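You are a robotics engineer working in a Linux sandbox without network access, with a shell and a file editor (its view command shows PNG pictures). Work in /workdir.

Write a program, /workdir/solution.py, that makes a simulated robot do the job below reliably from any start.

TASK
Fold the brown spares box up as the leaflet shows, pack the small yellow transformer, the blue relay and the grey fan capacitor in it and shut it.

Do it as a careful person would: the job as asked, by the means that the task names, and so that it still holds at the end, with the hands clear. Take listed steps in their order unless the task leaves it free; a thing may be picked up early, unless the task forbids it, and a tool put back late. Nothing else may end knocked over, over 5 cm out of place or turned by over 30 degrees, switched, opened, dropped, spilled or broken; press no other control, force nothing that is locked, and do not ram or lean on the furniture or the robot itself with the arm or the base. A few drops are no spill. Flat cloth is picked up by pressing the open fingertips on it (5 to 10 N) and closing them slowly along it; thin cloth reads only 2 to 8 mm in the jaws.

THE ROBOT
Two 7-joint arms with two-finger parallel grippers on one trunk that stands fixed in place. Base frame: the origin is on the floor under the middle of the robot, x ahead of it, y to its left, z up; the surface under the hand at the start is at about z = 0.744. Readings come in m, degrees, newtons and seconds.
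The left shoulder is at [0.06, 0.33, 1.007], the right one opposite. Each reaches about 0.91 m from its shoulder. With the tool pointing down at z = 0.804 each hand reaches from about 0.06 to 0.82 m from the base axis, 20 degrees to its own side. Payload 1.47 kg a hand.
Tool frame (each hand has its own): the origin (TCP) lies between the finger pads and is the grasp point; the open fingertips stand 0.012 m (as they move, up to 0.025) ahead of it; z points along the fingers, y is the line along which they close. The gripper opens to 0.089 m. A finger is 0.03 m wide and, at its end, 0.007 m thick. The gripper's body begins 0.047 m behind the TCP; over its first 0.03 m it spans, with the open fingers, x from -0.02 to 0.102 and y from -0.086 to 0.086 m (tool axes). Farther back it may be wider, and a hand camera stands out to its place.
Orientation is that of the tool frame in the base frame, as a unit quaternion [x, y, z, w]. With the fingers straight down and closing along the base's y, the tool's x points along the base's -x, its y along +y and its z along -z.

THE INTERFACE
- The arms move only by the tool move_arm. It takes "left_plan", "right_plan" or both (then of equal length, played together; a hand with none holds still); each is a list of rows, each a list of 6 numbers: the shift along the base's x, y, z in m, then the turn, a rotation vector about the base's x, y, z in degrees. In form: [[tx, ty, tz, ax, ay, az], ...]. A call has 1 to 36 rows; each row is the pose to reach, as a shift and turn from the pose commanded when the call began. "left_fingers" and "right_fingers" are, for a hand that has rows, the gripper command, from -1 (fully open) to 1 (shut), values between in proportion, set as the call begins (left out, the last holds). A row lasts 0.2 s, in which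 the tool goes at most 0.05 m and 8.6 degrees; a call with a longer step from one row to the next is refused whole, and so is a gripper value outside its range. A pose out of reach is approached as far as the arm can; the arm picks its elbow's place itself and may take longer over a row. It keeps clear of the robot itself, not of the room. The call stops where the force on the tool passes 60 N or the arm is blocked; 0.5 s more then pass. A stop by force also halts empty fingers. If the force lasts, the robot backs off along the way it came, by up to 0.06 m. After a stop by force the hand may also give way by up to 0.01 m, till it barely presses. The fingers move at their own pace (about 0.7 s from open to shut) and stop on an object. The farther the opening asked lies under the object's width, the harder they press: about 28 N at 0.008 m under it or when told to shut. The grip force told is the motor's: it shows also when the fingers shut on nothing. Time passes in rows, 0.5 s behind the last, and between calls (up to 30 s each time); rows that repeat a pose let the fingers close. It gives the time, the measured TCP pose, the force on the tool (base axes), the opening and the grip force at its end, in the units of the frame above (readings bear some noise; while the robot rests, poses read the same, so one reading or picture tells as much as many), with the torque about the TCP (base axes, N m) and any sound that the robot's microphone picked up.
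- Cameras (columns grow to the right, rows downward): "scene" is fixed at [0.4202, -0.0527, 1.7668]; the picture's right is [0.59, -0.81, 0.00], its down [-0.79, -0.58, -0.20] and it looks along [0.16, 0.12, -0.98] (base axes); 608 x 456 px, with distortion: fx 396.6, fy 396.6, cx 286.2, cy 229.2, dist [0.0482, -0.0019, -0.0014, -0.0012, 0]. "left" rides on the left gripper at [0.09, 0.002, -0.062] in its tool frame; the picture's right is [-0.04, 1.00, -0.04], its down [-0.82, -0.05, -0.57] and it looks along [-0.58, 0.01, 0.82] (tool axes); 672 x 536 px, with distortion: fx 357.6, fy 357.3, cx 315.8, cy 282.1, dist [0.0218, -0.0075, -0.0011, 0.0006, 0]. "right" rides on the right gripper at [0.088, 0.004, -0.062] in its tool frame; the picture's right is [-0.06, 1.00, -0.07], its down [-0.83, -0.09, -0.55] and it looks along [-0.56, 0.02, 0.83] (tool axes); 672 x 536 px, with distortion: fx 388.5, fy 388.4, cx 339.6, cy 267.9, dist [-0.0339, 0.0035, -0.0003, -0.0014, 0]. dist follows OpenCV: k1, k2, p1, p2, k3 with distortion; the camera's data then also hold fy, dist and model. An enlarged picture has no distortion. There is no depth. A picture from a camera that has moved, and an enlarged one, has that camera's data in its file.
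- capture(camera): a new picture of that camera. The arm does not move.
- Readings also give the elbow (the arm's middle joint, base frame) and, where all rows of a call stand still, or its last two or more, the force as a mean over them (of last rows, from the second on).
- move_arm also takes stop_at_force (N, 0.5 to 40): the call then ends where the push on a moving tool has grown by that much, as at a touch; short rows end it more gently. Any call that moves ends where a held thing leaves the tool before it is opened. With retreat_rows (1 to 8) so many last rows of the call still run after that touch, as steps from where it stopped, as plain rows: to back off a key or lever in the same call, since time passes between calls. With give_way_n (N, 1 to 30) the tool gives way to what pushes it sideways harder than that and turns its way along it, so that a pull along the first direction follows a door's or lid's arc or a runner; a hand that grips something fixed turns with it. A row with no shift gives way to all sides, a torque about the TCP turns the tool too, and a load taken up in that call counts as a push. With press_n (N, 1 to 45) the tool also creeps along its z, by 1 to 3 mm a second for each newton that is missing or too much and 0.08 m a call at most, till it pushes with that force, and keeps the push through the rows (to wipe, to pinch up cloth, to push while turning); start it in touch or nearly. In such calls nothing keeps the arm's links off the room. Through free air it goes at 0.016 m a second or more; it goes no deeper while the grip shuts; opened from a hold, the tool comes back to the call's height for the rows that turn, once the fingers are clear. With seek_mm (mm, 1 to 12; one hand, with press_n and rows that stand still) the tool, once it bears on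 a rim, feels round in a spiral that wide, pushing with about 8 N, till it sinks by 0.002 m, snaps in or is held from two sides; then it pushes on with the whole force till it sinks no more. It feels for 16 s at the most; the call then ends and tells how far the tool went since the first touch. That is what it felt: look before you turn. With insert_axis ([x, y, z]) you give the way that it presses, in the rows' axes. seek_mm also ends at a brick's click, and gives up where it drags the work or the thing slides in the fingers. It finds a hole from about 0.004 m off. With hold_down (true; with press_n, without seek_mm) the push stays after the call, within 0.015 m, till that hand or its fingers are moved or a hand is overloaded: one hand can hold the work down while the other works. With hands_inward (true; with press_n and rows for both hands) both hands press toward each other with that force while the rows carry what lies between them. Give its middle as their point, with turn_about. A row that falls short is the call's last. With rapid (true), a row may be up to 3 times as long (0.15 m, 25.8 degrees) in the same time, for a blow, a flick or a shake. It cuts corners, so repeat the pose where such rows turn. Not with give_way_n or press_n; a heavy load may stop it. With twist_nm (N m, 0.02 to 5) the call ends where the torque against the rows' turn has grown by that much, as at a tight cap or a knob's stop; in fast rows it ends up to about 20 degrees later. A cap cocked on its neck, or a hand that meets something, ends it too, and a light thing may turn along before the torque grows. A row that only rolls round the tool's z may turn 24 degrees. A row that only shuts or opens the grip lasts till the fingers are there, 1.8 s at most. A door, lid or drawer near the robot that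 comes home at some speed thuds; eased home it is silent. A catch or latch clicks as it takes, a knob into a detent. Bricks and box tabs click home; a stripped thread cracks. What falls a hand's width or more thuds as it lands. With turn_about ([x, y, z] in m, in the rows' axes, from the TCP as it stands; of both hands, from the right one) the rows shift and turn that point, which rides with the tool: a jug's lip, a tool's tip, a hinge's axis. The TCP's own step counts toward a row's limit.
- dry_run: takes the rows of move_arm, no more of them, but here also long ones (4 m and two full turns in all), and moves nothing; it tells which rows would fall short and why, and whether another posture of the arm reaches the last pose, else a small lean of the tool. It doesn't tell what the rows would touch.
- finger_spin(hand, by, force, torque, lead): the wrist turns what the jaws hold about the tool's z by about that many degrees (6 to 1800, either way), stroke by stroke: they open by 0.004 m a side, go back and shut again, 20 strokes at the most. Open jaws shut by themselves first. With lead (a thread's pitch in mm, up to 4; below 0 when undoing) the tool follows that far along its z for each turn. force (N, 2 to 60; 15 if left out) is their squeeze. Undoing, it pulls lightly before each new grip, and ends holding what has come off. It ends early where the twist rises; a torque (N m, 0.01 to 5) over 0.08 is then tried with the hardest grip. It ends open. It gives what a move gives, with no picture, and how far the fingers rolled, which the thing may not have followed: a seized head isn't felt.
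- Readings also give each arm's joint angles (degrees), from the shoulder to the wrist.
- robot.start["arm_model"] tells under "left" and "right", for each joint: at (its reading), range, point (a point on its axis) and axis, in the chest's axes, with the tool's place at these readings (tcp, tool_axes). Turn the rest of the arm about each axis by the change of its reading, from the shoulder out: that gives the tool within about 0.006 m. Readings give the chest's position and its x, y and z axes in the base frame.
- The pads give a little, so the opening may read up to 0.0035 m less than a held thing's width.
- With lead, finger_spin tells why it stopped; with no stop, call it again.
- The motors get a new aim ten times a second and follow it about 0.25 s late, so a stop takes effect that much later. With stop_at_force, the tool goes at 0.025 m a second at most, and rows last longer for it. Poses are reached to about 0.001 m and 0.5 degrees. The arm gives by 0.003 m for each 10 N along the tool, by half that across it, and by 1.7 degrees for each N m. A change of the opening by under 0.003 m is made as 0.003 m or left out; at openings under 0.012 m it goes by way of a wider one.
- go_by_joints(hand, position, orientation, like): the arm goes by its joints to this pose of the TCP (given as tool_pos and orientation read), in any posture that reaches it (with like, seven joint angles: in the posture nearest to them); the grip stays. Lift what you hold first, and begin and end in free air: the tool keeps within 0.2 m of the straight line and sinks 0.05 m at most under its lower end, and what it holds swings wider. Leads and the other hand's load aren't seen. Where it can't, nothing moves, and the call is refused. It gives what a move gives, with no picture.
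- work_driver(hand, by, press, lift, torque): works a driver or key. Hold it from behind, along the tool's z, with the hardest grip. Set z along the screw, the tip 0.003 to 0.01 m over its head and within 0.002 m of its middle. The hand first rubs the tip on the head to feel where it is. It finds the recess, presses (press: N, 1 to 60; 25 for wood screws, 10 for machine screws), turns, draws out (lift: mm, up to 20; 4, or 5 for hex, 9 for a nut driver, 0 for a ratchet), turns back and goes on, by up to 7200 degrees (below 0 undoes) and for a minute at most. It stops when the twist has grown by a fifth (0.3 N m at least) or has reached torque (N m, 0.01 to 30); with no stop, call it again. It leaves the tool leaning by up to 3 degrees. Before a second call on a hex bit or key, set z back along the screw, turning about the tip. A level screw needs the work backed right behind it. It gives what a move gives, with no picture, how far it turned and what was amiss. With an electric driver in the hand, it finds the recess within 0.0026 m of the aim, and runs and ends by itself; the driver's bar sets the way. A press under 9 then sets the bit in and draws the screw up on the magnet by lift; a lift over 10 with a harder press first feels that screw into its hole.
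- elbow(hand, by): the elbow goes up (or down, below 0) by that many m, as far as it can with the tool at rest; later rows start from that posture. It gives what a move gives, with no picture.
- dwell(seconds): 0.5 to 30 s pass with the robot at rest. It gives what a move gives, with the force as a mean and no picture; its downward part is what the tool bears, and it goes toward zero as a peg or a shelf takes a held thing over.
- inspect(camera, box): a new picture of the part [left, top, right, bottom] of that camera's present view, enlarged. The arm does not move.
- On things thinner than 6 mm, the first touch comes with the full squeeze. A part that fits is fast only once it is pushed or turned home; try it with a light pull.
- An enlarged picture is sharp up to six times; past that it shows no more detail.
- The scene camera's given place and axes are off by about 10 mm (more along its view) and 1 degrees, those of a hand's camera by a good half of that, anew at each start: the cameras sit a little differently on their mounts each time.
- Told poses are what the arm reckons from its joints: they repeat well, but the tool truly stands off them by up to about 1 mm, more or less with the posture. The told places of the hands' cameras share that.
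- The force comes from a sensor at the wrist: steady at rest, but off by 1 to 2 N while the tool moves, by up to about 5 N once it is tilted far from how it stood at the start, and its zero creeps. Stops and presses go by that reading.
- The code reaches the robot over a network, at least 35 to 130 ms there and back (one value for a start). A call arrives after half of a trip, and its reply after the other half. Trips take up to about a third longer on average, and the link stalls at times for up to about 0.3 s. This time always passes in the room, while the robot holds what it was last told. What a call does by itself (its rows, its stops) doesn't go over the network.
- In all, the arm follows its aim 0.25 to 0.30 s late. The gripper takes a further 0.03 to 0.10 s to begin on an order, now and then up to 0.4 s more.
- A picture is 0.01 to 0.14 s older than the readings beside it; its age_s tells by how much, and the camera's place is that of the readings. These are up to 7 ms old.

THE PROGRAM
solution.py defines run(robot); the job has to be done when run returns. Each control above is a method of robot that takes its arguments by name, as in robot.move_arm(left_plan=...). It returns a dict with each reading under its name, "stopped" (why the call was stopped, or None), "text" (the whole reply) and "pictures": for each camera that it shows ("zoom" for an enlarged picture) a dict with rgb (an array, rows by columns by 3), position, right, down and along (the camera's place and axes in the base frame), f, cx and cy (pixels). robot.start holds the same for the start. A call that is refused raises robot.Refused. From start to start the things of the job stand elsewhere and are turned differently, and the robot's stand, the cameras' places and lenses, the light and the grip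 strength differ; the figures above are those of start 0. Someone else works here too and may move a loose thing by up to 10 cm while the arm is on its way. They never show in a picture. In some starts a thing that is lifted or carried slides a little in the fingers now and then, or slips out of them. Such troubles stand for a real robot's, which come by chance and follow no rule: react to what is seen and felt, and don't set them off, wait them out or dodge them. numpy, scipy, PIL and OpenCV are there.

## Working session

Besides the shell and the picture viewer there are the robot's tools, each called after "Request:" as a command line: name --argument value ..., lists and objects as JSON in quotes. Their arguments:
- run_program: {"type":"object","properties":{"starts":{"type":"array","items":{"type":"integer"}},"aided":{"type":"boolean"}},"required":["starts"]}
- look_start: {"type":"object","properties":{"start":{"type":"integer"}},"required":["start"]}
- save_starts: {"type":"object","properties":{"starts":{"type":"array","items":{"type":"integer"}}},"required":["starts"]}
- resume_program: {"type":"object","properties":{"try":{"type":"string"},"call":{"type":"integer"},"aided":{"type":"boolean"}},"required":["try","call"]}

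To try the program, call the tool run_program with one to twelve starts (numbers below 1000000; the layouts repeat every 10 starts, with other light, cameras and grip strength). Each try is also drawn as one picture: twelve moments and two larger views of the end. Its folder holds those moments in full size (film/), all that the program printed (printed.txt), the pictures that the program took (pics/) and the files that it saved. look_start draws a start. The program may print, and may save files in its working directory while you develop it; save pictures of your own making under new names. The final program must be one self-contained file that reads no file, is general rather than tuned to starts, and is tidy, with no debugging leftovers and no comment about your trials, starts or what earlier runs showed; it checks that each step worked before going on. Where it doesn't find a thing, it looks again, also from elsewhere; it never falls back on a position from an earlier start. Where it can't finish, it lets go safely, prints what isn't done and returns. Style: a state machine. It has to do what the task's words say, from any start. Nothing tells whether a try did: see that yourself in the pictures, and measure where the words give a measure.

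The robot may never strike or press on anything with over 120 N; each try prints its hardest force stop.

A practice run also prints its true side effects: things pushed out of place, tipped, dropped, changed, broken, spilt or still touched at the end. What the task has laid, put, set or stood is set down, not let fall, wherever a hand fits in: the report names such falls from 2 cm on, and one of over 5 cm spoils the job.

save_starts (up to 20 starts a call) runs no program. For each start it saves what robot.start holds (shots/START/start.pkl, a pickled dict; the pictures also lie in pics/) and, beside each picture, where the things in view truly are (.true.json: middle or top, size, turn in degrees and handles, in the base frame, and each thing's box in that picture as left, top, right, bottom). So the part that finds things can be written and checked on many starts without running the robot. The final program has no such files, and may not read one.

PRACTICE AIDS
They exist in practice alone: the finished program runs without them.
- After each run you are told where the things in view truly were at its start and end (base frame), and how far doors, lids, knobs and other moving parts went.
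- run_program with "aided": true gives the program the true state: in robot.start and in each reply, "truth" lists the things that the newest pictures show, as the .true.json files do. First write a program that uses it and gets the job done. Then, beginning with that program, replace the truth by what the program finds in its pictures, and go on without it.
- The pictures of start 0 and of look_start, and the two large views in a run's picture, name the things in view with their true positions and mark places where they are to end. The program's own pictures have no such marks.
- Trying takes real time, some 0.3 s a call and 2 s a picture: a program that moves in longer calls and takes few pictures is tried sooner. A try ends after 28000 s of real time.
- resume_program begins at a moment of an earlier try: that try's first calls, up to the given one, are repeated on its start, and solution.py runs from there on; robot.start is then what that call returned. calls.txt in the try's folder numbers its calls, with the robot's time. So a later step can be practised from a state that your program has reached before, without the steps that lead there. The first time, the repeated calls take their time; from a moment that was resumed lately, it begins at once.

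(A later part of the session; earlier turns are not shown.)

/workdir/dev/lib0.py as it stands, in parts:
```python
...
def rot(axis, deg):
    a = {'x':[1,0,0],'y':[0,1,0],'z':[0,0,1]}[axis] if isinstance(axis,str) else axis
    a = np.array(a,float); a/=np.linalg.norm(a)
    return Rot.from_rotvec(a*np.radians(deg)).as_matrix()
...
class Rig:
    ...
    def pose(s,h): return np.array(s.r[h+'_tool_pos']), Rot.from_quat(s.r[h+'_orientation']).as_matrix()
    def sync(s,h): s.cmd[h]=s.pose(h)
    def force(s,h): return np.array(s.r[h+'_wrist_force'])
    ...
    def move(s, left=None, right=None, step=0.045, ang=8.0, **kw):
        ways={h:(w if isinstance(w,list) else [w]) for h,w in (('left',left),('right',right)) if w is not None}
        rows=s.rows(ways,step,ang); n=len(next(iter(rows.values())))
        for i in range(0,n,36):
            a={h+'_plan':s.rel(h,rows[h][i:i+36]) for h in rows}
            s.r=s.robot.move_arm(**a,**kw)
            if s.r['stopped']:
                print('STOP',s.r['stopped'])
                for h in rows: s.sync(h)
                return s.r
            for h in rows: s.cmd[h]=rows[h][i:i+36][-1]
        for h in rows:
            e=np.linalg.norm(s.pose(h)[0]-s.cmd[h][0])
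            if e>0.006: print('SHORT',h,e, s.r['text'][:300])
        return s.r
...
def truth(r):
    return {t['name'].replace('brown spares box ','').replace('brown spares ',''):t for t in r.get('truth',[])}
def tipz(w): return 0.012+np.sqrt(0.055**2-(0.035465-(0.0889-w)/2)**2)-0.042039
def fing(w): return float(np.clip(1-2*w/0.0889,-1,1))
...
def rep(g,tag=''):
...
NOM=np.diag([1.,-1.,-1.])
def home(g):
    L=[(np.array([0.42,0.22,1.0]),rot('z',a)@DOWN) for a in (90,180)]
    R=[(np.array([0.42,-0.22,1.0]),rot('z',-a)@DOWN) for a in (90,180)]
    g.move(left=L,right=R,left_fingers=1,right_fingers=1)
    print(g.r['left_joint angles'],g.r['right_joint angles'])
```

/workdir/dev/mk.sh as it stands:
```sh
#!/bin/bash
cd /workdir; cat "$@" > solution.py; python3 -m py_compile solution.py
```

Request:
resume_program --try "runs/006_start0" --call 37 --aided true

```text
start 0: the program ran to its end; ended at 136 s after 51 calls; force stops 0; side effects: spares is still touched; picture: runs/007_start0/film.png
truly, at the start (base frame, m): brown spares box middle [0.628, 0.159, 0.745], turned 2.0 degrees; small yellow transformer middle [0.524, -0.102, 0.754], turned -86.0 degrees; brown spares box inside top [0.628, 0.161, 0.747], turned 2.0 degrees; blue relay middle [0.61, -0.086, 0.755], turned 155.0 degrees; grey fan capacitor middle [0.753, -0.02, 0.753], turned 65.0 degrees; brown spares box left side middle [0.517, 0.155, 0.745], turned to 0.0 degrees (shut 90.0, open 0.0); brown spares box left back ear middle [0.514, 0.255, 0.745], turned to 0.0 degrees (shut 90.0, open 0.0); brown spares box left front ear middle [0.521, 0.053, 0.745], turned to -0.0 degrees (shut 90.0, open 0.0); brown spares box left lid wing middle [0.521, 0.354, 0.745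], turned to 0.0 degrees (shut 90.0, open 0.0); brown spares box back wall middle [0.624, 0.26, 0.745], turned to -0.0 degrees (shut 90.0, open 0.0); brown spares box inner wall middle [0.633, 0.004, 0.745], turned to 0.0 degrees (shut 90.0, open 0.0); brown spares box front wall middle [0.631, 0.058, 0.745], turned to -0.0 degrees (shut 90.0, open 0.0); brown spares box lid middle [0.621, 0.355, 0.745], turned to 0.0 degrees (shut 90.0, open 0.0); brown spares box wall top middle [0.632, 0.031, 0.745], turned to -0.0 degrees (shut 90.0, open 0.0); brown spares box lid flap middle [0.618, 0.446, 0.745], turned to 0.0 degrees (shut 90.0, open 0.0); brown spares box right side middle [0.738, 0.163, 0.745], turned to 0.0 degrees (shut 90.0, open 0.0)
truly, at the end (base frame, m): brown spares box middle [0.633, 0.16, 0.745], turned 3.0 degrees; small yellow transformer middle [0.524, -0.102, 0.754], turned -86.0 degrees; brown spares box inside top [0.633, 0.161, 0.747], turned 3.0 degrees; blue relay middle [0.61, -0.086, 0.755], turned 155.0 degrees; grey fan capacitor middle [0.753, -0.02, 0.753], turned 65.0 degrees; brown spares box back wall middle [0.628, 0.26, 0.745], turned to 0.0 degrees (shut 90.0, open 0.0); brown spares box left side middle [0.523, 0.154, 0.745], turned to 0.0 degrees (shut 90.0, open 0.0); brown spares box left front ear middle [0.528, 0.052, 0.745], turned to 0.0 degrees (shut 90.0, open 0.0); brown spares box left back ear middle [0.518, 0.254, 0.745], turned to 0.0 degrees (shut 90.0, open 0.0); brown spares box right back ear middle [0.739, 0.265, 0.745], turned to 0.0 degrees (shut 90.0, open 0.0); brown spares box right side middle [0.744, 0.165, 0.745], turned to 0.0 degrees (shut 90.0, open 0.0); brown spares box lid middle [0.624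, 0.356, 0.745], turned to -0.0 degrees (shut 90.0, open 0.0); brown spares box front wall middle [0.638, 0.059, 0.745], turned to -0.0 degrees (shut 90.0, open 0.0); brown spares box left lid wing middle [0.523, 0.354, 0.745], turned to 0.0 degrees (shut 90.0, open 0.0); brown spares box right lid wing middle [0.724, 0.364, 0.745], turned to 0.0 degrees (shut 90.0, open 0.0); brown spares box wall top middle [0.64, 0.032, 0.745], turned to -0.0 degrees (shut 90.0, open 0.0)
truly, parts that move: brown spares box left side turns from 90 (shut) to 0 (open) degrees: 0 at the start, 0 to 2.5 on the way, 0 at the end; brown spares box left back ear turns from 90 (shut) to 0 (open) degrees: 0 at the start, 0 to 0 on the way, 0 at the end; brown spares box left front ear turns from 90 (shut) to 0 (open) degrees: -0 at the start, -0 to -0 on the way, 0 at the end; brown spares box left lid wing turns from 90 (shut) to 0 (open) degrees: 0 at the start, 0 to 0 on the way, 0 at the end; brown spares box back wall turns from 90 (shut) to 0 (open) degrees: -0 at the start, -0 to -0 on the way, 0 at the end; brown spares box inner wall turns from 90 (shut) to 0 (open) degrees: 0 at the start, 0 to 0 on the way, 0 at the end; brown spares box front wall turns from 90 (shut) to 0 (open) degrees: -0 at the start, -0 to -0 on the way, -0 at the end; brown spares box lid turns from 90 (shut) to 0 (open) degrees: 0 at the start, 0 to 0 on the way, -0 at the end
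outer
 -136.0:[-0.3  0. ] -135.0:[-0.2  0.1] -134.0:[-0.2  0.1] -133.0:[-1.9  3.2] -132.0:[-2.   3.6] -131.0:[-2.6  4.4] -130.0:[-2.7  4.9] -129.0:[-3.2  5.4]
 3>0[-0.8  2.1] 6>0[-0.2  0.2] 10>0[ 0.  -0.1]
free t80 box[0.632,0.159,0.745] y2.0 t0 Fl[-0.31,-0.33,11.96] Fr[-0.21,0.03,0.43]
side
 -136.0:[0. 0.] -135.0:[-0.1  0.1] -134.0:[-0.2  0.1] -133.0:[-2.7  0.5] -132.0:[-3.   0.4] -131.0:[-3.9  1.1] -130.0:[-4.2  1.2]
 3>0[-3.5 -0.5] 6>2[-3.4 -1.1] 10>0[ 0.  -0.2]
free t98 box[0.634,0.16,0.745] y3.0 t0 LS0.9 Fl[1.57,0.36,12.59] Fr[-0.32,0.03,0.12]
outer tilt8
 -136.0:[ 0.  -0.1] -135.0:[-0.1 -0.3] -134.0:[-0.2 -0.3] -133.0:[-0.1 -0.1] -132.0:[0.2 0. ] -131.0:[0.  0.2] -130.0:[-0.8  2.4] -129.0:[-1.7  2.7]
 3>0[0.2 0. ] 6>0[0.  0.2] 10>0[-0.1  0.2]
free t118 box[0.634,0.16,0.745] y3.0 t0 Fl[1.35,0.25,11.5] Fr[-0.15,-0.14,0.42]
outer tilt35
 -136.0:[0.  0.4] -135.0:[0.  0.2] -134.0:[-0.1  0. ] -133.0:[-0.1  0.1] -132.0:[0.1 0.1] -131.0:[0.  0.2] -130.0:[-0.4  1.1] -129.0:[-1.8  2.7]
 3>0[-0.1  0.3] 6>0[-0.1  0.1] 10>0[0.  0.1]
free t136 box[0.633,0.16,0.745] y3.0 t0 Fl[1.13,0.29,11.58] Fr[-0.26,-0.33,0.39]
```

```bash
cd /workdir; cat > dev/e3.py <<'EOF'
def run(robot):
    g=Rig(robot); home(g)
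    B=rot('z',2.05); o=np.array([0.628,0.159,0.744])
    def P(x,y,z,R,w=0,off=(0,0)): 
        R=B@R
        return (o+B@np.array([x,y,z])-R@np.array([off[0],off[1],tipz(w)]),R)
    RL=rot('x',-40)@rot('z',90)@NOM; wl=0.08
    g.move(left=[P(0.0,0.05,0.15,RL,wl,(0.015,0)),P(0.0,0.05,0.008,RL,wl,(0.015,0))],left_fingers=fing(wl))
    for z in (0.003,0.001,0,-0.001,-0.002):
        g.move(left=[P(0.0,0.05,z,RL,wl,(0.015,0))]*3); rep(g)
    for name,RR,w,off,z0 in (('pad',rot('y',-6)@rot('z',-90)@NOM,0.0889,(0,0.04445),0.0008),):
        print(name)
        Q=lambda x,z:P(x,-0.04,z,RR,w,off)
        g.move(right=[Q(-0.15,0.05)]*4+[Q(-0.139,0.008),Q(-0.139,z0)],right_fingers=fing(w))
        x=-0.137; s=''
        while x<-0.128:
            g.move(right=[Q(x,z0)]*3); s+=' %.1f:%s'%(x*1000,g.force('right')[[0,2]])
            if g.force('right')[0]<-3.5: break
            x+=0.001
        print(s)
        r=-0.0865-x; s=''
        for a in (3,6,10,15,20,30,40,50):
            g.move(right=[Q(-0.0865-r*np.cos(np.radians(a)),z0+r*np.sin(np.radians(a)))]*3)
            s+=' %d>%d%s'%(a,truth(g.r)['left side']['now'],g.force('right')[[0,2]])
            if a>=10 and truth(g.r)['left side']['now']<2: break
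        print(s)
        g.move(right=[Q(-0.15,0.05)]*3); rep(g,'free')
        g.r=robot.dwell(seconds=10); rep(g,'free')
EOF
dev/mk.sh dev/lib0.py dev/e3.py
```

```text
(no output)
```

Request:
run_program --starts '[0]' --aided true

```text
start 0: the program ran to its end; ended at 48 s after 22 calls; force stops 0; side effects: spares is still touched; picture: runs/008_start0/film.png
truly, at the start (base frame, m): brown spares box middle [0.628, 0.159, 0.745], turned 2.0 degrees; small yellow transformer middle [0.524, -0.102, 0.754], turned -86.0 degrees; brown spares box inside top [0.628, 0.161, 0.747], turned 2.0 degrees; blue relay middle [0.61, -0.086, 0.755], turned 155.0 degrees; grey fan capacitor middle [0.753, -0.02, 0.753], turned 65.0 degrees; brown spares box left side middle [0.517, 0.155, 0.745], turned to 0.0 degrees (shut 90.0, open 0.0); brown spares box left back ear middle [0.514, 0.255, 0.745], turned to 0.0 degrees (shut 90.0, open 0.0); brown spares box left front ear middle [0.521, 0.053, 0.745], turned to -0.0 degrees (shut 90.0, open 0.0); brown spares box left lid wing middle [0.521, 0.354, 0.745], turned to 0.0 degrees (shut 90.0, open 0.0); brown spares box back wall middle [0.624, 0.26, 0.745], turned to -0.0 degrees (shut 90.0, open 0.0); brown spares box inner wall middle [0.633, 0.004, 0.745], turned to 0.0 degrees (shut 90.0, open 0.0); brown spares box front wall middle [0.631, 0.058, 0.745], turned to -0.0 degrees (shut 90.0, open 0.0); brown spares box lid middle [0.621, 0.355, 0.745], turned to 0.0 degrees (shut 90.0, open 0.0); brown spares box wall top middle [0.632, 0.031, 0.745], turned to -0.0 degrees (shut 90.0, open 0.0); brown spares box lid flap middle [0.618, 0.446, 0.745], turned to 0.0 degrees (shut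 90.0, open 0.0); brown spares box right side middle [0.738, 0.163, 0.745], turned to 0.0 degrees (shut 90.0, open 0.0)
truly, at the end (base frame, m): brown spares box middle [0.629, 0.159, 0.745], turned 2.0 degrees; small yellow transformer middle [0.524, -0.102, 0.754], turned -86.0 degrees; brown spares box inside top [0.629, 0.161, 0.747], turned 2.0 degrees; blue relay middle [0.61, -0.086, 0.755], turned 155.0 degrees; grey fan capacitor middle [0.753, -0.02, 0.753], turned 65.0 degrees; brown spares box back wall middle [0.626, 0.26, 0.745], turned to 0.0 degrees (shut 90.0, open 0.0); brown spares box left side middle [0.519, 0.155, 0.745], turned to 0.0 degrees (shut 90.0, open 0.0); brown spares box left front ear middle [0.523, 0.053, 0.745], turned to 0.0 degrees (shut 90.0, open 0.0); brown spares box right side middle [0.74, 0.163, 0.745], turned to 0.0 degrees (shut 90.0, open 0.0); brown spares box right back ear middle [0.736, 0.263, 0.745], turned to 0.0 degrees (shut 90.0, open 0.0); brown spares box left back ear middle [0.515, 0.255, 0.745], turned to 0.0 degrees (shut 90.0, open 0.0); brown spares box front wall middle [0.633, 0.058, 0.745], turned to 0.0 degrees (shut 90.0, open 0.0); brown spares box lid middle [0.622, 0.355, 0.745], turned to -0.0 degrees (shut 90.0, open 0.0); brown spares box wall top middle [0.634, 0.031, 0.745], turned to -0.0 degrees (shut 90.0, open 0.0); brown spares box inner wall middle [0.635, 0.004, 0.745], turned to -0.0 degrees (shut 90.0, open 0.0); brown spares box right lid wing middle [0.722, 0.362, 0.745], turned to 0.0 degrees (shut 90.0, open 0.0)
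truly, parts that move: brown spares box left side turns from 90 (shut) to 0 (open) degrees: 0 at the start, 0 to 0 on the way, 0 at the end; brown spares box left back ear turns from 90 (shut) to 0 (open) degrees: 0 at the start, 0 to 0 on the way, 0 at the end; brown spares box left front ear turns from 90 (shut) to 0 (open) degrees: -0 at the start, -0 to -0 on the way, 0 at the end; brown spares box left lid wing turns from 90 (shut) to 0 (open) degrees: 0 at the start, 0 to 0 on the way, 0 at the end; brown spares box back wall turns from 90 (shut) to 0 (open) degrees: -0 at the start, -0 to -0 on the way, 0 at the end; brown spares box inner wall turns from 90 (shut) to 0 (open) degrees: 0 at the start, 0 to 0 on the way, -0 at the end; brown spares box front wall turns from 90 (shut) to 0 (open) degrees: -0 at the start, -0 to -0 on the way, 0 at the end; brown spares box lid turns from 90 (shut) to 0 (open) degrees: 0 at the start, 0 to 0 on the way, -0 at the end
[37.9, -20.3, -18.5, 130.7, -6.6, 68.6, 22.8] [31.6, -19.8, -13.0, 130.9, -4.6, 68.4, 21.2]
 t11 box[0.628,0.159,0.745] y2.0 t0 Fl[0.05,-0.39,0.2] Fr[0.05,0.08,-0.02]
 t12 box[0.628,0.159,0.745] y2.0 t0 Fl[-0.3,-0.8,3.29] Fr[0.03,0.09,-0.01]
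 t13 box[0.628,0.159,0.745] y2.0 t0 Fl[-0.83,-1.11,5.05] Fr[0.04,0.1,0.03]
 t15 box[0.628,0.159,0.745] y2.0 t0 Fl[-1.47,-1.04,6.66] Fr[0.03,0.1,0.03]
 t16 box[0.628,0.159,0.745] y2.0 t0 Fl[-0.47,-0.56,6.79] Fr[0.04,0.11,0.02]
pad
 -137.0:[-0.1  0. ] -136.0:[-0.2  0. ] -135.0:[-0.1  0.1] -134.0:[-0.1  0. ] -133.0:[-0.9  1.3] -132.0:[-1.7  2.6] -131.0:[-2.5  4.3] -130.0:[-2.8  4.2] -129.0:[-2.8  4.8]
 3>0[-0.2  0.7] 6>0[ 0.1 -0.1] 10>0[0.1 0. ]
free t37 box[0.629,0.159,0.745] y2.0 t0 Fl[-0.1,-0.46,7.76] Fr[-0.2,-0.06,0.27]
free t48 box[0.629,0.159,0.745] y2.0 t0 Fl[-0.14,-0.43,7.75] Fr[-0.01,0.09,0.07]
```

```bash
cd /workdir; cat > dev/e3.py <<'EOF'
def run(robot):
    g=Rig(robot)
    g.move(left=[g.cmd['left']]*10,press_n=25,hold_down=True,insert_axis=[0,0,-1]); rep(g)
    Z=rot('z',-90)@NOM
    for name,RR,w,off in (('pad3',rot('y',-3)@Z,0.0889,(0,0.04445)),
          ('pad3 corner30',rot('y',-3)@rot('x',30)@Z,0.0889,(0.015,0.04445)),
          ('pad12 corner30',rot('y',-12)@rot('x',30)@Z,0.0889,(0.015,0.04445)),
          ('side',NOM,0,(0.015,0)),):
        print(name)
        b=truth(g.r)['box']; B=rot('z',b['yaw']); o=np.array(b['centre']); o[2]=0.744
        def P(x,y,z,R,w=0,off=(0,0)): 
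            R=B@R
            return (o+B@np.array([x,y,z])-R@np.array([off[0],off[1],tipz(w)]),R)
        Q=lambda x,z:P(x,-0.035,z,RR,w,off)
        g.move(right=[Q(-0.15,0.05)]*4+[Q(-0.139,0.008),Q(-0.139,0.003)],right_fingers=fing(w))
        z0=0.003; s=''; f0=None
        while z0>-0.004:
            g.move(right=[Q(-0.139,z0)]*3); f=np.array(g.r['right_mean force'])
            if f0 is None: f0=f
            if f[2]-f0[2]>1.2: break
            z0-=0.0005
        print(' z0',z0,f-f0)
        F=lambda:(np.array(g.r['right_mean force'])-f0)[[0,2]].round(1)
        x=-0.136; s=''
        while x<-0.128:
            g.move(right=[Q(x,z0)]*3); s+=' %.0f:%s'%(x*1000,F())
            if F()[0]<-5: break
            x+=0.001
        print(s)
        r=-0.0865-x; s=''
        for a in (2,4,6,10,15,20,30,40,50):
            g.move(right=[Q(-0.0865-r*np.cos(np.radians(a)),z0+r*np.sin(np.radians(a)))]*3)
            s+=' %d>%d%s'%(a,truth(g.r)['left side']['now'],F())
            if a>=10 and truth(g.r)['left side']['now']<2: break
        print(s)
        g.move(right=[Q(-0.15,0.05)]*3); rep(g,'free')
        if truth(g.r)['left side']['now']>2: 
            g.r=robot.dwell(seconds=10); rep(g,'free'); break
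EOF
dev/mk.sh dev/lib0.py dev/e3.py
```

```text
(no output)
```

Request:
resume_program --try "runs/008_start0" --call 7 --aided true

```text
start 0: the program ran to its end; ended at 147 s after 94 calls; force stops 0; side effects: spares is still touched; picture: runs/009_start0/film.png
truly, at the start (base frame, m): brown spares box middle [0.628, 0.159, 0.745], turned 2.0 degrees; small yellow transformer middle [0.524, -0.102, 0.754], turned -86.0 degrees; brown spares box inside top [0.628, 0.161, 0.747], turned 2.0 degrees; blue relay middle [0.61, -0.086, 0.755], turned 155.0 degrees; grey fan capacitor middle [0.753, -0.02, 0.753], turned 65.0 degrees; brown spares box left side middle [0.517, 0.155, 0.745], turned to 0.0 degrees (shut 90.0, open 0.0); brown spares box left back ear middle [0.514, 0.255, 0.745], turned to 0.0 degrees (shut 90.0, open 0.0); brown spares box left front ear middle [0.521, 0.053, 0.745], turned to -0.0 degrees (shut 90.0, open 0.0); brown spares box left lid wing middle [0.521, 0.354, 0.745], turned to 0.0 degrees (shut 90.0, open 0.0); brown spares box back wall middle [0.624, 0.26, 0.745], turned to -0.0 degrees (shut 90.0, open 0.0); brown spares box inner wall middle [0.633, 0.004, 0.745], turned to 0.0 degrees (shut 90.0, open 0.0); brown spares box front wall middle [0.631, 0.058, 0.745], turned to -0.0 degrees (shut 90.0, open 0.0); brown spares box lid middle [0.621, 0.355, 0.745], turned to 0.0 degrees (shut 90.0, open 0.0); brown spares box wall top middle [0.632, 0.031, 0.745], turned to -0.0 degrees (shut 90.0, open 0.0); brown spares box lid flap middle [0.618, 0.446, 0.745], turned to 0.0 degrees (shut 90.0, open 0.0); brown spares box right side middle [0.738, 0.163, 0.745], turned to 0.0 degrees (shut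 90.0, open 0.0)
truly, at the end (base frame, m): brown spares box middle [0.637, 0.16, 0.745], turned 2.0 degrees; small yellow transformer middle [0.524, -0.102, 0.754], turned -86.0 degrees; brown spares box inside top [0.637, 0.161, 0.747], turned 2.0 degrees; blue relay middle [0.61, -0.086, 0.755], turned 155.0 degrees; grey fan capacitor middle [0.753, -0.02, 0.753], turned 65.0 degrees; brown spares box back wall middle [0.633, 0.26, 0.745], turned to 0.0 degrees (shut 90.0, open 0.0); brown spares box left side middle [0.526, 0.156, 0.745], turned to 0.6 degrees (shut 90.0, open 0.0); brown spares box left front ear middle [0.53, 0.053, 0.745], turned to -0.0 degrees (shut 90.0, open 0.0); brown spares box left back ear middle [0.523, 0.256, 0.745], turned to 0.0 degrees (shut 90.0, open 0.0); brown spares box right side middle [0.747, 0.164, 0.745], turned to 0.0 degrees (shut 90.0, open 0.0); brown spares box right back ear middle [0.744, 0.264, 0.745], turned to 0.0 degrees (shut 90.0, open 0.0); brown spares box front wall middle [0.64, 0.059, 0.745], turned to -0.0 degrees (shut 90.0, open 0.0); brown spares box lid middle [0.63, 0.356, 0.745], turned to -0.0 degrees (shut 90.0, open 0.0); brown spares box wall top middle [0.641, 0.032, 0.745], turned to -0.0 degrees (shut 90.0, open 0.0); brown spares box left lid wing middle [0.53, 0.355, 0.745], turned to -0.0 degrees (shut 90.0, open 0.0); brown spares box right lid wing middle [0.73, 0.362, 0.745], turned to -0.0 degrees (shut 90.0, open 0.0)
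truly, parts that move: brown spares box left side turns from 90 (shut) to 0 (open) degrees: 0 at the start, 0 to 7.9 on the way, 0.6 at the end; brown spares box left back ear turns from 90 (shut) to 0 (open) degrees: 0 at the start, 0 to 0 on the way, 0 at the end; brown spares box left front ear turns from 90 (shut) to 0 (open) degrees: -0 at the start, -0 to -0 on the way, -0 at the end; brown spares box left lid wing turns from 90 (shut) to 0 (open) degrees: 0 at the start, 0 to 0 on the way, -0 at the end; brown spares box back wall turns from 90 (shut) to 0 (open) degrees: -0 at the start, -0 to -0 on the way, 0 at the end; brown spares box inner wall turns from 90 (shut) to 0 (open) degrees: 0 at the start, 0 to 0 on the way, -0 at the end; brown spares box front wall turns from 90 (shut) to 0 (open) degrees: -0 at the start, -0 to -0 on the way, -0 at the end; brown spares box lid turns from 90 (shut) to 0 (open) degrees: 0 at the start, 0 to 0 on the way, -0 at the end
 t19 box[0.63,0.159,0.745] y2.0 t0 Fl[-4.76,-0.9,22.54] Fr[0.03,0.12,0.03]
pad3
 z0 -0.0015 [-0.04  0.75  2.72]
 -136:[-2.5  4.3] -135:[-2.2  3.3] -134:[-1.7  2.9] -133:[-2.1  3.4] -132:[-2.5  4.2] -131:[-2.4  2.8] -130:[-2.4  2.8] -129:[-4.3  3.5]
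 2>0[-4.8  2.6] 4>0[-3.6  0.8] 6>0[-3.1 -0.4] 10>3[-3.5 -1.2] 15>0[-1.7 -0.8]
free t54 box[0.633,0.159,0.745] y2.0 t0 Fl[-2.01,-0.92,24.25] Fr[-0.28,-0.14,0.06]
pad3 corner30
 z0 -0.0005 [0.15 0.22 1.36]
 -136:[-2.2  3.8] -135:[-1.6  2.7] -134:[-1.7  2.6] -133:[-1.5  2.7] -132:[-1.8  2.7] -131:[-2.9  3.2] -130:[-3.6  3.6] -129:[-5.6  4.2]
 2>0[-5.4  3.2] 4>0[-4.4  0.4] 6>0[-3.6 -0.6] 10>4[-3.7 -1.3] 15>7[-3.5 -1.8] 20>0[-0.3 -0.2]
free t87 box[0.635,0.159,0.745] y2.0 t0 Fl[-2.09,-0.81,24.47] Fr[-0.57,0.2,0.41]
pad12 corner30
 z0 0.0005 [-0.15 -0.37  1.34]
 -136:[-1.4  2.3] -135:[-1.3  2.2] -134:[-1.3  2.6] -133:[-1.2  2.5] -132:[-2.5  2.6] -131:[-3.1  1.7] -130:[-4.6  2.2] -129:[-5.2  2.4]
 2>0[-4.6  1.3] 4>1[-4.3 -0.4] 6>2[-3.9 -0.6] 10>4[-3.8 -1.2] 15>7[-4.2 -1.8] 20>0[0.1 0.4]
free t116 box[0.636,0.16,0.745] y2.0 t0 Fl[-0.29,-0.89,24.4] Fr[-0.48,-0.1,0.72]
side
 z0 -0.001 [0.04 0.56 1.65]
 -136:[-1.3  2.8] -135:[-1.4  2.6] -134:[-1.2  2.1] -133:[-2.2  2.4] -132:[-4.5  3.5] -131:[-6.4  4.3]
 2>0[-4.2  1.7] 4>0[-4.2 -0.4] 6>2[-2.8 -0.3] 10>4[-3.4 -1.4] 15>0[-0.6 -0.5]
free t147 box[0.637,0.16,0.745] y2.0 t0 LS0.6 Fl[0.9,-1.04,23.59] Fr[-0.36,-0.04,0.53]
```

```bash
cd /workdir; cat > dev/e3.py <<'EOF'
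def run(robot):
    g=Rig(robot)
    g.move(left=[g.cmd['left']]*10,press_n=30,hold_down=True,insert_axis=[0,0,-1]); rep(g); print(g.r['left_wrist_torque'])
    Z=rot('z',-90)@NOM
    for name,RR,w,off,z0,N in (('pad12 corner30',rot('y',-12)@rot('x',30)@Z,0.0889,(0.015,0.04445),0.001,7),
          ('pad12 corner30',rot('y',-12)@rot('x',30)@Z,0.0889,(0.015,0.04445),0.001,11),
          ('pad20 corner30',rot('y',-20)@rot('x',30)@Z,0.0889,(0.015,0.04445),0.0015,9),):
        print(name)
        b=truth(g.r)['box']; B=rot('z',b['yaw']); o=np.array(b['centre']); o[2]=0.744
        def P(x,y,z,R,w=0,off=(0,0)): 
            R=B@R
            return (o+B@np.array([x,y,z])-R@np.array([off[0],off[1],tipz(w)]),R)
        Q=lambda x,z:P(x,-0.0,z,RR,w,off)
        W=lambda:B.T@(g.pose('right')[0]+g.pose('right')[1]@np.array([off[0],off[1],tipz(w)])-o)*1000
        g.move(right=[Q(-0.15,0.05)]*4+[Q(-0.139,0.008),Q(-0.138,z0),Q(-0.133,z0)],right_fingers=fing(w))
        g.move(right=[g.cmd['right']]*6,press_n=N,insert_axis=list(B[:,0])); rep(g); print(W(),g.r['right_gripper_width']); 
        r=0.0465
        for a0,a1 in ((0,12),(12,24),(24,40)):
            g.move(right=[Q(-0.0865-r*np.cos(np.radians(a)),z0+r*np.sin(np.radians(a))) for a in np.linspace(a0,a1,5)[1:]],press_n=N,insert_axis=list(B@rot('y',(a0+a1)/2)[:,0]))
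            rep(g); print(W())
            if truth(g.r)['left side']['now']<2: break
        g.sync('right')
        g.move(right=[Q(-0.15,0.05)]*3); rep(g,'free')
        if truth(g.r)['left side']['now']>2: 
            g.r=robot.dwell(seconds=10); rep(g,'free'); break
EOF
dev/mk.sh dev/lib0.py dev/e3.py
```

```text
(no output)
```

Request:
resume_program --try "runs/008_start0" --call 7 --aided true

```text
start 0: the program ran to its end; ended at 60 s after 19 calls; force stops 0; side effects: spares is still touched; picture: runs/010_start0/film.png
truly, at the start (base frame, m): brown spares box middle [0.628, 0.159, 0.745], turned 2.0 degrees; small yellow transformer middle [0.524, -0.102, 0.754], turned -86.0 degrees; brown spares box inside top [0.628, 0.161, 0.747], turned 2.0 degrees; blue relay middle [0.61, -0.086, 0.755], turned 155.0 degrees; grey fan capacitor middle [0.753, -0.02, 0.753], turned 65.0 degrees; brown spares box left side middle [0.517, 0.155, 0.745], turned to 0.0 degrees (shut 90.0, open 0.0); brown spares box left back ear middle [0.514, 0.255, 0.745], turned to 0.0 degrees (shut 90.0, open 0.0); brown spares box left front ear middle [0.521, 0.053, 0.745], turned to -0.0 degrees (shut 90.0, open 0.0); brown spares box left lid wing middle [0.521, 0.354, 0.745], turned to 0.0 degrees (shut 90.0, open 0.0); brown spares box back wall middle [0.624, 0.26, 0.745], turned to -0.0 degrees (shut 90.0, open 0.0); brown spares box inner wall middle [0.633, 0.004, 0.745], turned to 0.0 degrees (shut 90.0, open 0.0); brown spares box front wall middle [0.631, 0.058, 0.745], turned to -0.0 degrees (shut 90.0, open 0.0); brown spares box lid middle [0.621, 0.355, 0.745], turned to 0.0 degrees (shut 90.0, open 0.0); brown spares box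 wall top middle [0.632, 0.031, 0.745], turned to -0.0 degrees (shut 90.0, open 0.0); brown spares box lid flap middle [0.618, 0.446, 0.745], turned to 0.0 degrees (shut 90.0, open 0.0); brown spares box right side middle [0.738, 0.163, 0.745], turned to 0.0 degrees (shut 90.0, open 0.0)
truly, at the end (base frame, m): brown spares box middle [0.645, 0.162, 0.745], turned 2.0 degrees; small yellow transformer middle [0.524, -0.102, 0.754], turned -86.0 degrees; brown spares box inside top [0.645, 0.164, 0.747], turned 2.0 degrees; blue relay middle [0.61, -0.086, 0.755], turned 155.0 degrees; grey fan capacitor middle [0.753, -0.02, 0.753], turned 65.0 degrees; brown spares box back wall middle [0.641, 0.263, 0.745], turned to 0.0 degrees (shut 90.0, open 0.0); brown spares box left side middle [0.535, 0.159, 0.751], turned to 14.3 degrees (shut 90.0, open 0.0); brown spares box left back ear middle [0.532, 0.259, 0.751], turned to 0.0 degrees (shut 90.0, open 0.0); brown spares box right side middle [0.755, 0.166, 0.745], turned to 0.0 degrees (shut 90.0, open 0.0); brown spares box right back ear middle [0.752, 0.266, 0.745], turned to 0.0 degrees (shut 90.0, open 0.0); brown spares box left front ear middle [0.538, 0.056, 0.751], turned to 0.0 degrees (shut 90.0, open 0.0); brown spares box front wall middle [0.648, 0.062, 0.745], turned to 0.1 degrees (shut 90.0, open 0.0); brown spares box lid middle [0.638, 0.359, 0.745], turned to -0.1 degrees (shut 90.0, open 0.0); brown spares box wall top middle [0.649, 0.034, 0.745], turned to -0.0 degrees (shut 90.0, open 0.0); brown spares box left lid wing middle [0.538, 0.358, 0.745], turned to 0.0 degrees (shut 90.0, open 0.0); brown spares box right lid wing middle [0.738, 0.365, 0.745], turned to 0.0 degrees (shut 90.0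, open 0.0)
truly, parts that move: brown spares box left side turns from 90 (shut) to 0 (open) degrees: 0 at the start, 0 to 39 on the way, 14.3 at the end; brown spares box left back ear turns from 90 (shut) to 0 (open) degrees: 0 at the start, 0 to 0 on the way, 0 at the end; brown spares box left front ear turns from 90 (shut) to 0 (open) degrees: -0 at the start, -0 to -0 on the way, 0 at the end; brown spares box left lid wing turns from 90 (shut) to 0 (open) degrees: 0 at the start, 0 to 0 on the way, 0 at the end; brown spares box back wall turns from 90 (shut) to 0 (open) degrees: -0 at the start, -0 to 0.1 on the way, 0 at the end; brown spares box inner wall turns from 90 (shut) to 0 (open) degrees: 0 at the start, 0 to 0 on the way, -0 at the end; brown spares box front wall turns from 90 (shut) to 0 (open) degrees: -0 at the start, -0 to 0.1 on the way, 0.1 at the end; brown spares box lid turns from 90 (shut) to 0 (open) degrees: 0 at the start, -0.1 to 0 on the way, -0.1 at the end
ue: [0.17, 0.26, 0.36]
left_gripper_width: 0.0845
left_finger_force: 11.8
left_joint angles: [17.8, 42.5, -22.1, 99.2, 6
 t28 box[0.638,0.16,0.745] y2.0 t0 Fl[-0.8,-0.1,29.1] Fr[0.0,0.0,0.1]
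[-115.5277   -0.0262   19.0188]
free t30 box[0.638,0.16,0.745] y2.0 t0 Fl[-1.04,-0.29,28.79] Fr[-0.07,0.08,0.18]
pad12 corner30
 t34 box[0.64,0.161,0.745] y2.0 t0 Fl[0.73,-0.58,28.05] Fr[-7.98,-1.73,3.3]
[-131.2506    0.9331    1.281 ] 0.0891
 t35 box[0.642,0.161,0.745] y2.0 t0 LS6.4 Fl[2.7,-0.7,28.1] Fr[-9.2,-1.4,-0.8]
[-129.3553    0.7669    6.481 ]
SHORT right 0.007569426199690458 time_s: 36.5
left_tool_pos: [0.638, 0.2072, 0.7654]
left_orientation: [0.652, 0.675, -0.226, 0.26]
left_wrist_force: [4.2, -0.9, 28.6]
left_still pressing with: 30
left_wrist_torque: [0.16, -0.23, 0.37]
left_gripper_width: 0.0848
left_finger_force: 12.7
left_joint angles: [17.7, 42.6, -21.8, 99.3, 6
 t36 box[0.644,0.162,0.745] y2.0 t0 LS16 Fl[4.2,-0.9,28.6] Fr[-9.9,-0.5,-1.1]
[-124.6753    1.5254   14.8307]
SHORT right 0.018548049266634944 time_s: 38.0
left_tool_pos: [0.6382, 0.2072, 0.7653]
left_orientation: [0.652, 0.675, -0.225, 0.262]
left_wrist_force: [3.9, -0.8, 28.7]
left_still pressing with: 30
left_wrist_torque: [0.17, -0.31, 0.39]
left_gripper_width: 0.0848
left_finger_force: 13.1
left_joint angles: [17.7, 42.6, -21.8, 99.4,
 t38 box[0.645,0.162,0.745] y2.0 t0 LS1.9 Fl[3.9,-0.8,28.7] Fr[0.4,0.0,0.3]
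[-104.0723   -0.4116   26.1696]
free t40 box[0.645,0.162,0.745] y2.0 t0 LS1.9 Fl[4.03,-0.86,28.54] Fr[-0.13,-0.17,0.04]
pad20 corner30
 t43 box[0.645,0.162,0.745] y2.0 t0 LS1.1 Fl[4.45,-0.87,28.49] Fr[-7.36,-1.9,2.57]
[-133.6322    0.4777    1.7092] 0.0888
 t45 box[0.645,0.162,0.745] y2.0 t0 LS8.7 Fl[4.6,-0.8,28.2] Fr[-9.1,-2.0,-0.1]
[-132.8864    0.6333    7.9683]
 t46 box[0.645,0.162,0.745] y2.0 t0 LS18.3 Fl[5.0,-0.6,28.1] Fr[-10.0,-1.6,-1.2]
[-130.8562    0.8308   15.7667]
 t48 box[0.645,0.162,0.745] y2.0 t0 LS39 Fl[4.3,-0.6,30.0] Fr[-9.7,-2.0,2.1]
[-122.3077    0.9828   30.8092]
SHORT right 0.006653963899770687 time_s: 49.1
left_tool_pos: [0.6379, 0.2073, 0.765]
left_orientation: [0.654, 0.673, -0.225, 0.262]
left_wrist_force: [3.8, -0.6, 30.1]
left_mean force: [3.52, -0.72, 30.35]
left_still pressing with: 30
left_wrist_torque: [0.16, -0.35, 0.27]
left_gripper_width: 0.0851
left_finger_force: 13.7
left_jo
free t49 box[0.645,0.162,0.745] y2.0 t0 LS14.3 Fl[3.52,-0.72,30.35] Fr[-0.42,-0.46,0.1]
free t60 box[0.645,0.162,0.745] y2.0 t0 LS14.3 Fl[2.78,-0.54,30.6] Fr[-0.08,-0.07,-0.19]
```

```bash
cd /workdir; sed -i "s/print('SHORT',h,e, s.r\['text'\]\[:300\])/print('SHORT',h,round(e,3),[v for k,v in s.r.items() if 'reach' in k])/; s/print('STOP',s.r\['stopped'\])/print('STOP',s.r['stopped'][:70])/" dev/lib0.py; tail -2 runs/010_start0/calls.txt; cat > dev/e3.py <<'EOF'
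def run(robot):
    g=Rig(robot)
    b=truth(g.r)['box']; B=rot('z',b['yaw']); o=np.array(b['centre']); o[2]=0.744
    def P(x,y,z,R,w=0,off=(0,0)): 
        R=B@R
        return (o+B@np.array([x,y,z])-R@np.array([off[0],off[1],tipz(w)]),R)
    RL=rot('x',-40)@rot('z',90)@NOM; wl=0.03
    L=lambda z:P(0.01,0.04,z,RL,wl,(0.015,0))
    g.move(left=(g.cmd['left'][0]+[0,0,0.03],g.cmd['left'][1]))
    g.move(left=[L(0.02)]*4+[L(0.004)],left_fingers=fing(wl))
    g.move(left=[g.cmd['left']]*8,press_n=20,hold_down=True,insert_axis=[0,0,-1]); rep(g)
    Z=rot('z',-90)@NOM
    RR,w,off=rot('y',-20)@rot('x',30)@Z,0.0,(0.015,-0.004)
    Q=lambda x,z:P(x,-0.01,z,RR,w,off)
    g.move(right=[Q(-0.16,0.06)]*5+[Q(-0.145,0.005)],right_fingers=1)
    def A(a,r=0.032):
        a=np.radians(a); return Q(-0.0865-r*np.cos(a)-0.0015*np.sin(a),0.0015+r*np.sin(a)-0.0015*np.cos(a))
    last=10
    for a in (45,60,75,90,105,120,135,150):
        g.move(right=[A(v) for v in np.arange(last,a+1,5)]+[A(a)]*3); rep(g,'at%d'%a)
        last=max(10,a-70)
        g.move(right=[A(v) for v in np.arange(a,last-1,-10)]+[A(last)]*3); print('   back',truth(g.r)['left side']['now'],g.force('right'))
    g.r=robot.dwell(seconds=30); rep(g,'free')
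EOF
dev/mk.sh dev/lib0.py dev/e3.py
```

```text
25 49.1 s move_arm
26 59.8 s dwell
```

Request:
resume_program --try "runs/010_start0" --call 26 --aided true

```text
start 0: the program ran to its end; ended at 154 s after 21 calls; force stops 0; side effects: spares is still touched; spares left side is still touched; picture: runs/011_start0/film.png
truly, at the start (base frame, m): brown spares box middle [0.628, 0.159, 0.745], turned 2.0 degrees; small yellow transformer middle [0.524, -0.102, 0.754], turned -86.0 degrees; brown spares box inside top [0.628, 0.161, 0.747], turned 2.0 degrees; blue relay middle [0.61, -0.086, 0.755], turned 155.0 degrees; grey fan capacitor middle [0.753, -0.02, 0.753], turned 65.0 degrees; brown spares box left side middle [0.517, 0.155, 0.745], turned to 0.0 degrees (shut 90.0, open 0.0); brown spares box left back ear middle [0.514, 0.255, 0.745], turned to 0.0 degrees (shut 90.0, open 0.0); brown spares box left front ear middle [0.521, 0.053, 0.745], turned to -0.0 degrees (shut 90.0, open 0.0); brown spares box left lid wing middle [0.521, 0.354, 0.745], turned to 0.0 degrees (shut 90.0, open 0.0); brown spares box back wall middle [0.624, 0.26, 0.745], turned to -0.0 degrees (shut 90.0, open 0.0); brown spares box inner wall middle [0.633, 0.004, 0.745], turned to 0.0 degrees (shut 90.0, open 0.0); brown spares box front wall middle [0.631, 0.058, 0.745], turned to -0.0 degrees (shut 90.0, open 0.0); brown spares box lid middle [0.621, 0.355, 0.745], turned to 0.0 degrees (shut 90.0, open 0.0); brown spares box wall top middle [0.632, 0.031, 0.745], turned to -0.0 degrees (shut 90.0, open 0.0); brown spares box lid flap middle [0.618, 0.446, 0.745], turned to 0.0 degrees (shut 90.0, open 0.0); brown spares box right side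 middle [0.738, 0.163, 0.745], turned to 0.0 degrees (shut 90.0, open 0.0)
truly, at the end (base frame, m): brown spares box middle [0.65, 0.165, 0.745], turned 4.0 degrees; small yellow transformer middle [0.524, -0.102, 0.754], turned -86.0 degrees; brown spares box inside top [0.65, 0.167, 0.747], turned 4.0 degrees; blue relay middle [0.61, -0.086, 0.755], turned 155.0 degrees; grey fan capacitor middle [0.753, -0.02, 0.753], turned 65.0 degrees; brown spares box left side middle [0.56, 0.159, 0.769], turned to 81.5 degrees (shut 90.0, open 0.0); brown spares box back wall middle [0.643, 0.265, 0.745], turned to 0.0 degrees (shut 90.0, open 0.0); brown spares box left front ear middle [0.566, 0.057, 0.769], turned to -1.3 degrees (shut 90.0, open 0.0); brown spares box right side middle [0.761, 0.172, 0.745], turned to 0.0 degrees (shut 90.0, open 0.0); brown spares box left back ear middle [0.553, 0.259, 0.769], turned to -1.3 degrees (shut 90.0, open 0.0); brown spares box right back ear middle [0.754, 0.272, 0.745], turned to 0.0 degrees (shut 90.0, open 0.0); brown spares box front wall middle [0.657, 0.064, 0.745], turned to 0.0 degrees (shut 90.0, open 0.0); brown spares box lid middle [0.637, 0.361, 0.745], turned to -0.0 degrees (shut 90.0, open 0.0); brown spares box wall top middle [0.659, 0.037, 0.745], turned to -0.0 degrees (shut 90.0, open 0.0); brown spares box right front ear middle [0.767, 0.07, 0.745], turned to 0.0 degrees (shut 90.0, open 0.0); brown spares box right lid wing middle [0.737, 0.37, 0.745], turned to 0.0 degrees (shut 90.0, open 0.0)
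truly, parts that move: brown spares box left side turns from 90 (shut) to 0 (open) degrees: 0 at the start, 0 to 135.4 on the way, 81.5 at the end; brown spares box left back ear turns from 90 (shut) to 0 (open) degrees: 0 at the start, -1.9 to 0 on the way, -1.3 at the end; brown spares box left front ear turns from 90 (shut) to 0 (open) degrees: -0 at the start, -1.9 to -0 on the way, -1.3 at the end; brown spares box left lid wing turns from 90 (shut) to 0 (open) degrees: 0 at the start, 0 to 0 on the way, 0 at the end; brown spares box back wall turns from 90 (shut) to 0 (open) degrees: -0 at the start, -0 to 0.1 on the way, 0 at the end; brown spares box inner wall turns from 90 (shut) to 0 (open) degrees: 0 at the start, 0 to 0 on the way, -0 at the end; brown spares box front wall turns from 90 (shut) to 0 (open) degrees: -0 at the start, -0 to 0.1 on the way, 0 at the end; brown spares box lid turns from 90 (shut) to 0 (open) degrees: 0 at the start, -0.1 to 0 on the way, -0 at the end
STOP stopped in row 1 (left hand): the held thing left the tool; the comman
 t65 box[0.637,0.162,0.745] y2.0 t0 LS14.3 Fl[-3.27,-0.13,16.27] Fr[-0.08,-0.11,0.04]
SHORT right 0.007 []
at45 t70 box[0.65,0.166,0.745] y4.0 t0 LS40.6 Fl[3.4,2.14,20.14] Fr[-7.99,-1.02,1.35]
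SHORT right 0.007 []
   back 18.1 [-10.2  -2.9   3.7]
at60 t76 box[0.651,0.166,0.745] y4.0 t0 LS53.6 Fl[4.93,1.32,19.74] Fr[-7.74,-1.3,3.51]
SHORT right 0.007 []
   back 19.0 [-8.6 -2.   3.3]
at75 t82 box[0.651,0.166,0.745] y4.0 t0 LS65.7 Fl[4.75,1.3,19.92] Fr[-4.74,0.71,1.88]
SHORT right 0.006 []
   back 20.4 [-9.6 -3.   5. ]
at90 t89 box[0.651,0.166,0.745] y4.0 t0 LS76.9 Fl[4.84,1.24,19.78] Fr[-4.57,0.1,2.93]
   back 29.6 [-7.5 -2.5  5.7]
at105 t97 box[0.651,0.166,0.745] y4.0 t0 LS91.6 Fl[4.75,1.22,19.96] Fr[-4.01,0.53,4.42]
   back 42.8 [-5.5 -1.6  5.9]
at120 t105 box[0.651,0.165,0.745] y4.0 t0 LS105.5 Fl[4.47,1.23,20.06] Fr[-3.36,-0.03,2.56]
   back 60.4 [-0.8  0.3  0.4]
at135 t113 box[0.651,0.165,0.745] y4.0 t0 LS122.9 Fl[3.96,1.25,20.36] Fr[-2.75,-0.08,3.27]
   back 70.4 [-0.2  0.1  0.3]
at150 t120 box[0.651,0.165,0.745] y4.0 t0 LS135.4 LFE-1.9 LBE-1.9 Fl[3.63,1.21,20.45] Fr[-3.19,-0.01,5.87]
   back 81.0 [ 0.   0.2 -0.1]
free t154 box[0.65,0.165,0.745] y4.0 t0 LS81.5 LFE-1.3 LBE-1.3 Fl[2.64,1.22,21.07] Fr[-0.34,-0.29,-0.07]
```

```bash
cd /workdir; tail -1 runs/011_start0/calls.txt; cat > dev/e3.py <<'EOF'
def run(robot):
    g=Rig(robot)
    b=truth(g.r)['box']; B=rot('z',b['yaw']); o=np.array(b['centre']); o[2]=0.744
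    def P(x,y,z,R,w=0,off=(0,0)): 
        R=B@R
        return (o+B@np.array([x,y,z])-R@np.array([off[0],off[1],tipz(w)]),R)
    Z=rot('z',-90)@NOM
    RR,w,off=rot('y',-20)@rot('x',30)@Z,0.0,(0.015,-0.004)
    Q=lambda x,z:P(x,-0.02,z,RR,w,off)
    def A(a,r=0.036):
        a=np.radians(a); return Q(-0.0865-r*np.cos(a)-0.0015*np.sin(a),0.0015+r*np.sin(a)-0.0015*np.cos(a))
    LS=lambda:truth(g.r)['left side']['now']
    for a,t in ((138,0),(138,0),(138,0),(138,20),(148,0),(156,0),(164,0)):
        g.move(right=[A(v) for v in np.linspace(80,a,8)]+[A(a)]*3); s='%d: %s %s'%(a,LS(),g.force('right'))
        if t: g.r=robot.dwell(seconds=t); s+=' dwell %s %s'%(LS(),g.force('right'))
        g.move(right=[A(v) for v in np.linspace(a,65,6)]+[A(65)]*2); print(s,'   back',LS(),truth(g.r)['left front ear']['now'])
    robot.inspect(camera='scene',box=[200,130,360,270])
EOF
dev/mk.sh dev/lib0.py dev/e3.py
```

```text
47 153.9 s dwell
```

Request:
resume_program --try "runs/011_start0" --call 47 --aided true

```text
start 0: the program ran to its end; ended at 211 s after 16 calls; force stops 0; side effects: spares is still touched; picture: runs/012_start0/film.png
truly, at the start (base frame, m): brown spares box middle [0.628, 0.159, 0.745], turned 2.0 degrees; small yellow transformer middle [0.524, -0.102, 0.754], turned -86.0 degrees; brown spares box inside top [0.628, 0.161, 0.747], turned 2.0 degrees; blue relay middle [0.61, -0.086, 0.755], turned 155.0 degrees; grey fan capacitor middle [0.753, -0.02, 0.753], turned 65.0 degrees; brown spares box left side middle [0.517, 0.155, 0.745], turned to 0.0 degrees (shut 90.0, open 0.0); brown spares box left back ear middle [0.514, 0.255, 0.745], turned to 0.0 degrees (shut 90.0, open 0.0); brown spares box left front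 ear middle [0.521, 0.053, 0.745], turned to -0.0 degrees (shut 90.0, open 0.0); brown spares box left lid wing middle [0.521, 0.354, 0.745], turned to 0.0 degrees (shut 90.0, open 0.0); brown spares box back wall middle [0.624, 0.26, 0.745], turned to -0.0 degrees (shut 90.0, open 0.0); brown spares box inner wall middle [0.633, 0.004, 0.745], turned to 0.0 degrees (shut 90.0, open 0.0); brown spares box front wall middle [0.631, 0.058, 0.745], turned to -0.0 degrees (shut 90.0, open 0.0); brown spares box lid middle [0.621, 0.355, 0.745], turned to 0.0 degrees (shut 90.0, open 0.0); brown spares box wall top middle [0.632, 0.031, 0.745], turned to -0.0 degrees (shut 90.0, open 0.0); brown spares box lid flap middle [0.618, 0.446, 0.745], turned to 0.0 degrees (shut 90.0, open 0.0); brown spares box right side middle [0.738, 0.163, 0.745], turned to 0.0 degrees (shut 90.0, open 0.0)
truly, at the end (base frame, m): brown spares box middle [0.652, 0.166, 0.745], turned 4.0 degrees; small yellow transformer middle [0.524, -0.102, 0.754], turned -86.0 degrees; brown spares box inside top [0.652, 0.167, 0.747], turned 4.0 degrees; blue relay middle [0.61, -0.086, 0.755], turned 155.0 degrees; grey fan capacitor middle [0.753, -0.02, 0.753], turned 65.0 degrees; brown spares box left side middle [0.564, 0.159, 0.769], turned to 85.6 degrees (shut 90.0, open 0.0); brown spares box back wall middle [0.644, 0.266, 0.745], turned to 0.1 degrees (shut 90.0, open 0.0); brown spares box left front ear middle [0.565, 0.057, 0.769], turned to -12.8 degrees (shut 90.0, open 0.0); brown spares box right side middle [0.762, 0.174, 0.745], turned to 0.0 degrees (shut 90.0, open 0.0); brown spares box right back ear middle [0.754, 0.274, 0.745], turned to 0.0 degrees (shut 90.0, open 0.0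); brown spares box left back ear middle [0.55, 0.258, 0.769], turned to -12.8 degrees (shut 90.0, open 0.0); brown spares box front wall middle [0.66, 0.065, 0.745], turned to 0.1 degrees (shut 90.0, open 0.0); brown spares box lid middle [0.637, 0.361, 0.745], turned to -0.1 degrees (shut 90.0, open 0.0); brown spares box wall top middle [0.662, 0.038, 0.745], turned to -0.0 degrees (shut 90.0, open 0.0); brown spares box right front ear middle [0.77, 0.072, 0.745], turned to 0.1 degrees (shut 90.0, open 0.0); brown spares box right lid wing middle [0.737, 0.372, 0.745], turned to 0.0 degrees (shut 90.0, open 0.0)
truly, parts that move: brown spares box left side turns from 90 (shut) to 0 (open) degrees: 0 at the start, 0 to 147.8 on the way, 85.6 at the end; brown spares box left back ear turns from 90 (shut) to 0 (open) degrees: 0 at the start, -30.9 to 0 on the way, -12.8 at the end; brown spares box left front ear turns from 90 (shut) to 0 (open) degrees: -0 at the start, -31 to -0 on the way, -12.8 at the end; brown spares box left lid wing turns from 90 (shut) to 0 (open) degrees: 0 at the start, 0 to 0 on the way, 0 at the end; brown spares box back wall turns from 90 (shut) to 0 (open) degrees: -0 at the start, -0 to 0.1 on the way, 0.1 at the end; brown spares box inner wall turns from 90 (shut) to 0 (open) degrees: 0 at the start, 0 to 0 on the way, -0 at the end; brown spares box front wall turns from 90 (shut) to 0 (open) degrees: -0 at the start, -0 to 0.1 on the way, 0.1 at the end; brown spares box lid turns from 90 (shut) to 0 (open) degrees: 0 at the start, -0.1 to 0 on the way, -0.1 at the end
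138: 134.8 [-3.7 -0.3  1.5]    back 76.0 -1.3
138: 135.1 [-4.4 -0.5  2. ]    back 77.7 -1.4
138: 135.0 [-4.2 -0.6  1.9]    back 78.7 -1.4
138: 135.0 [-3.9 -0.2  1.9] dwell 135.0 [-3.6 -0.3  1.9]    back 80.1 -1.4
148: 140.3 [-7.1 -2.4  4.5]    back 81.7 -1.0
156: 143.9 [-9.  -2.9  7.9]    back 83.5 -6.3
SHORT right 0.008 []
164: 147.8 [-9.9 -4.  12.1]    back 85.6 -12.8
```

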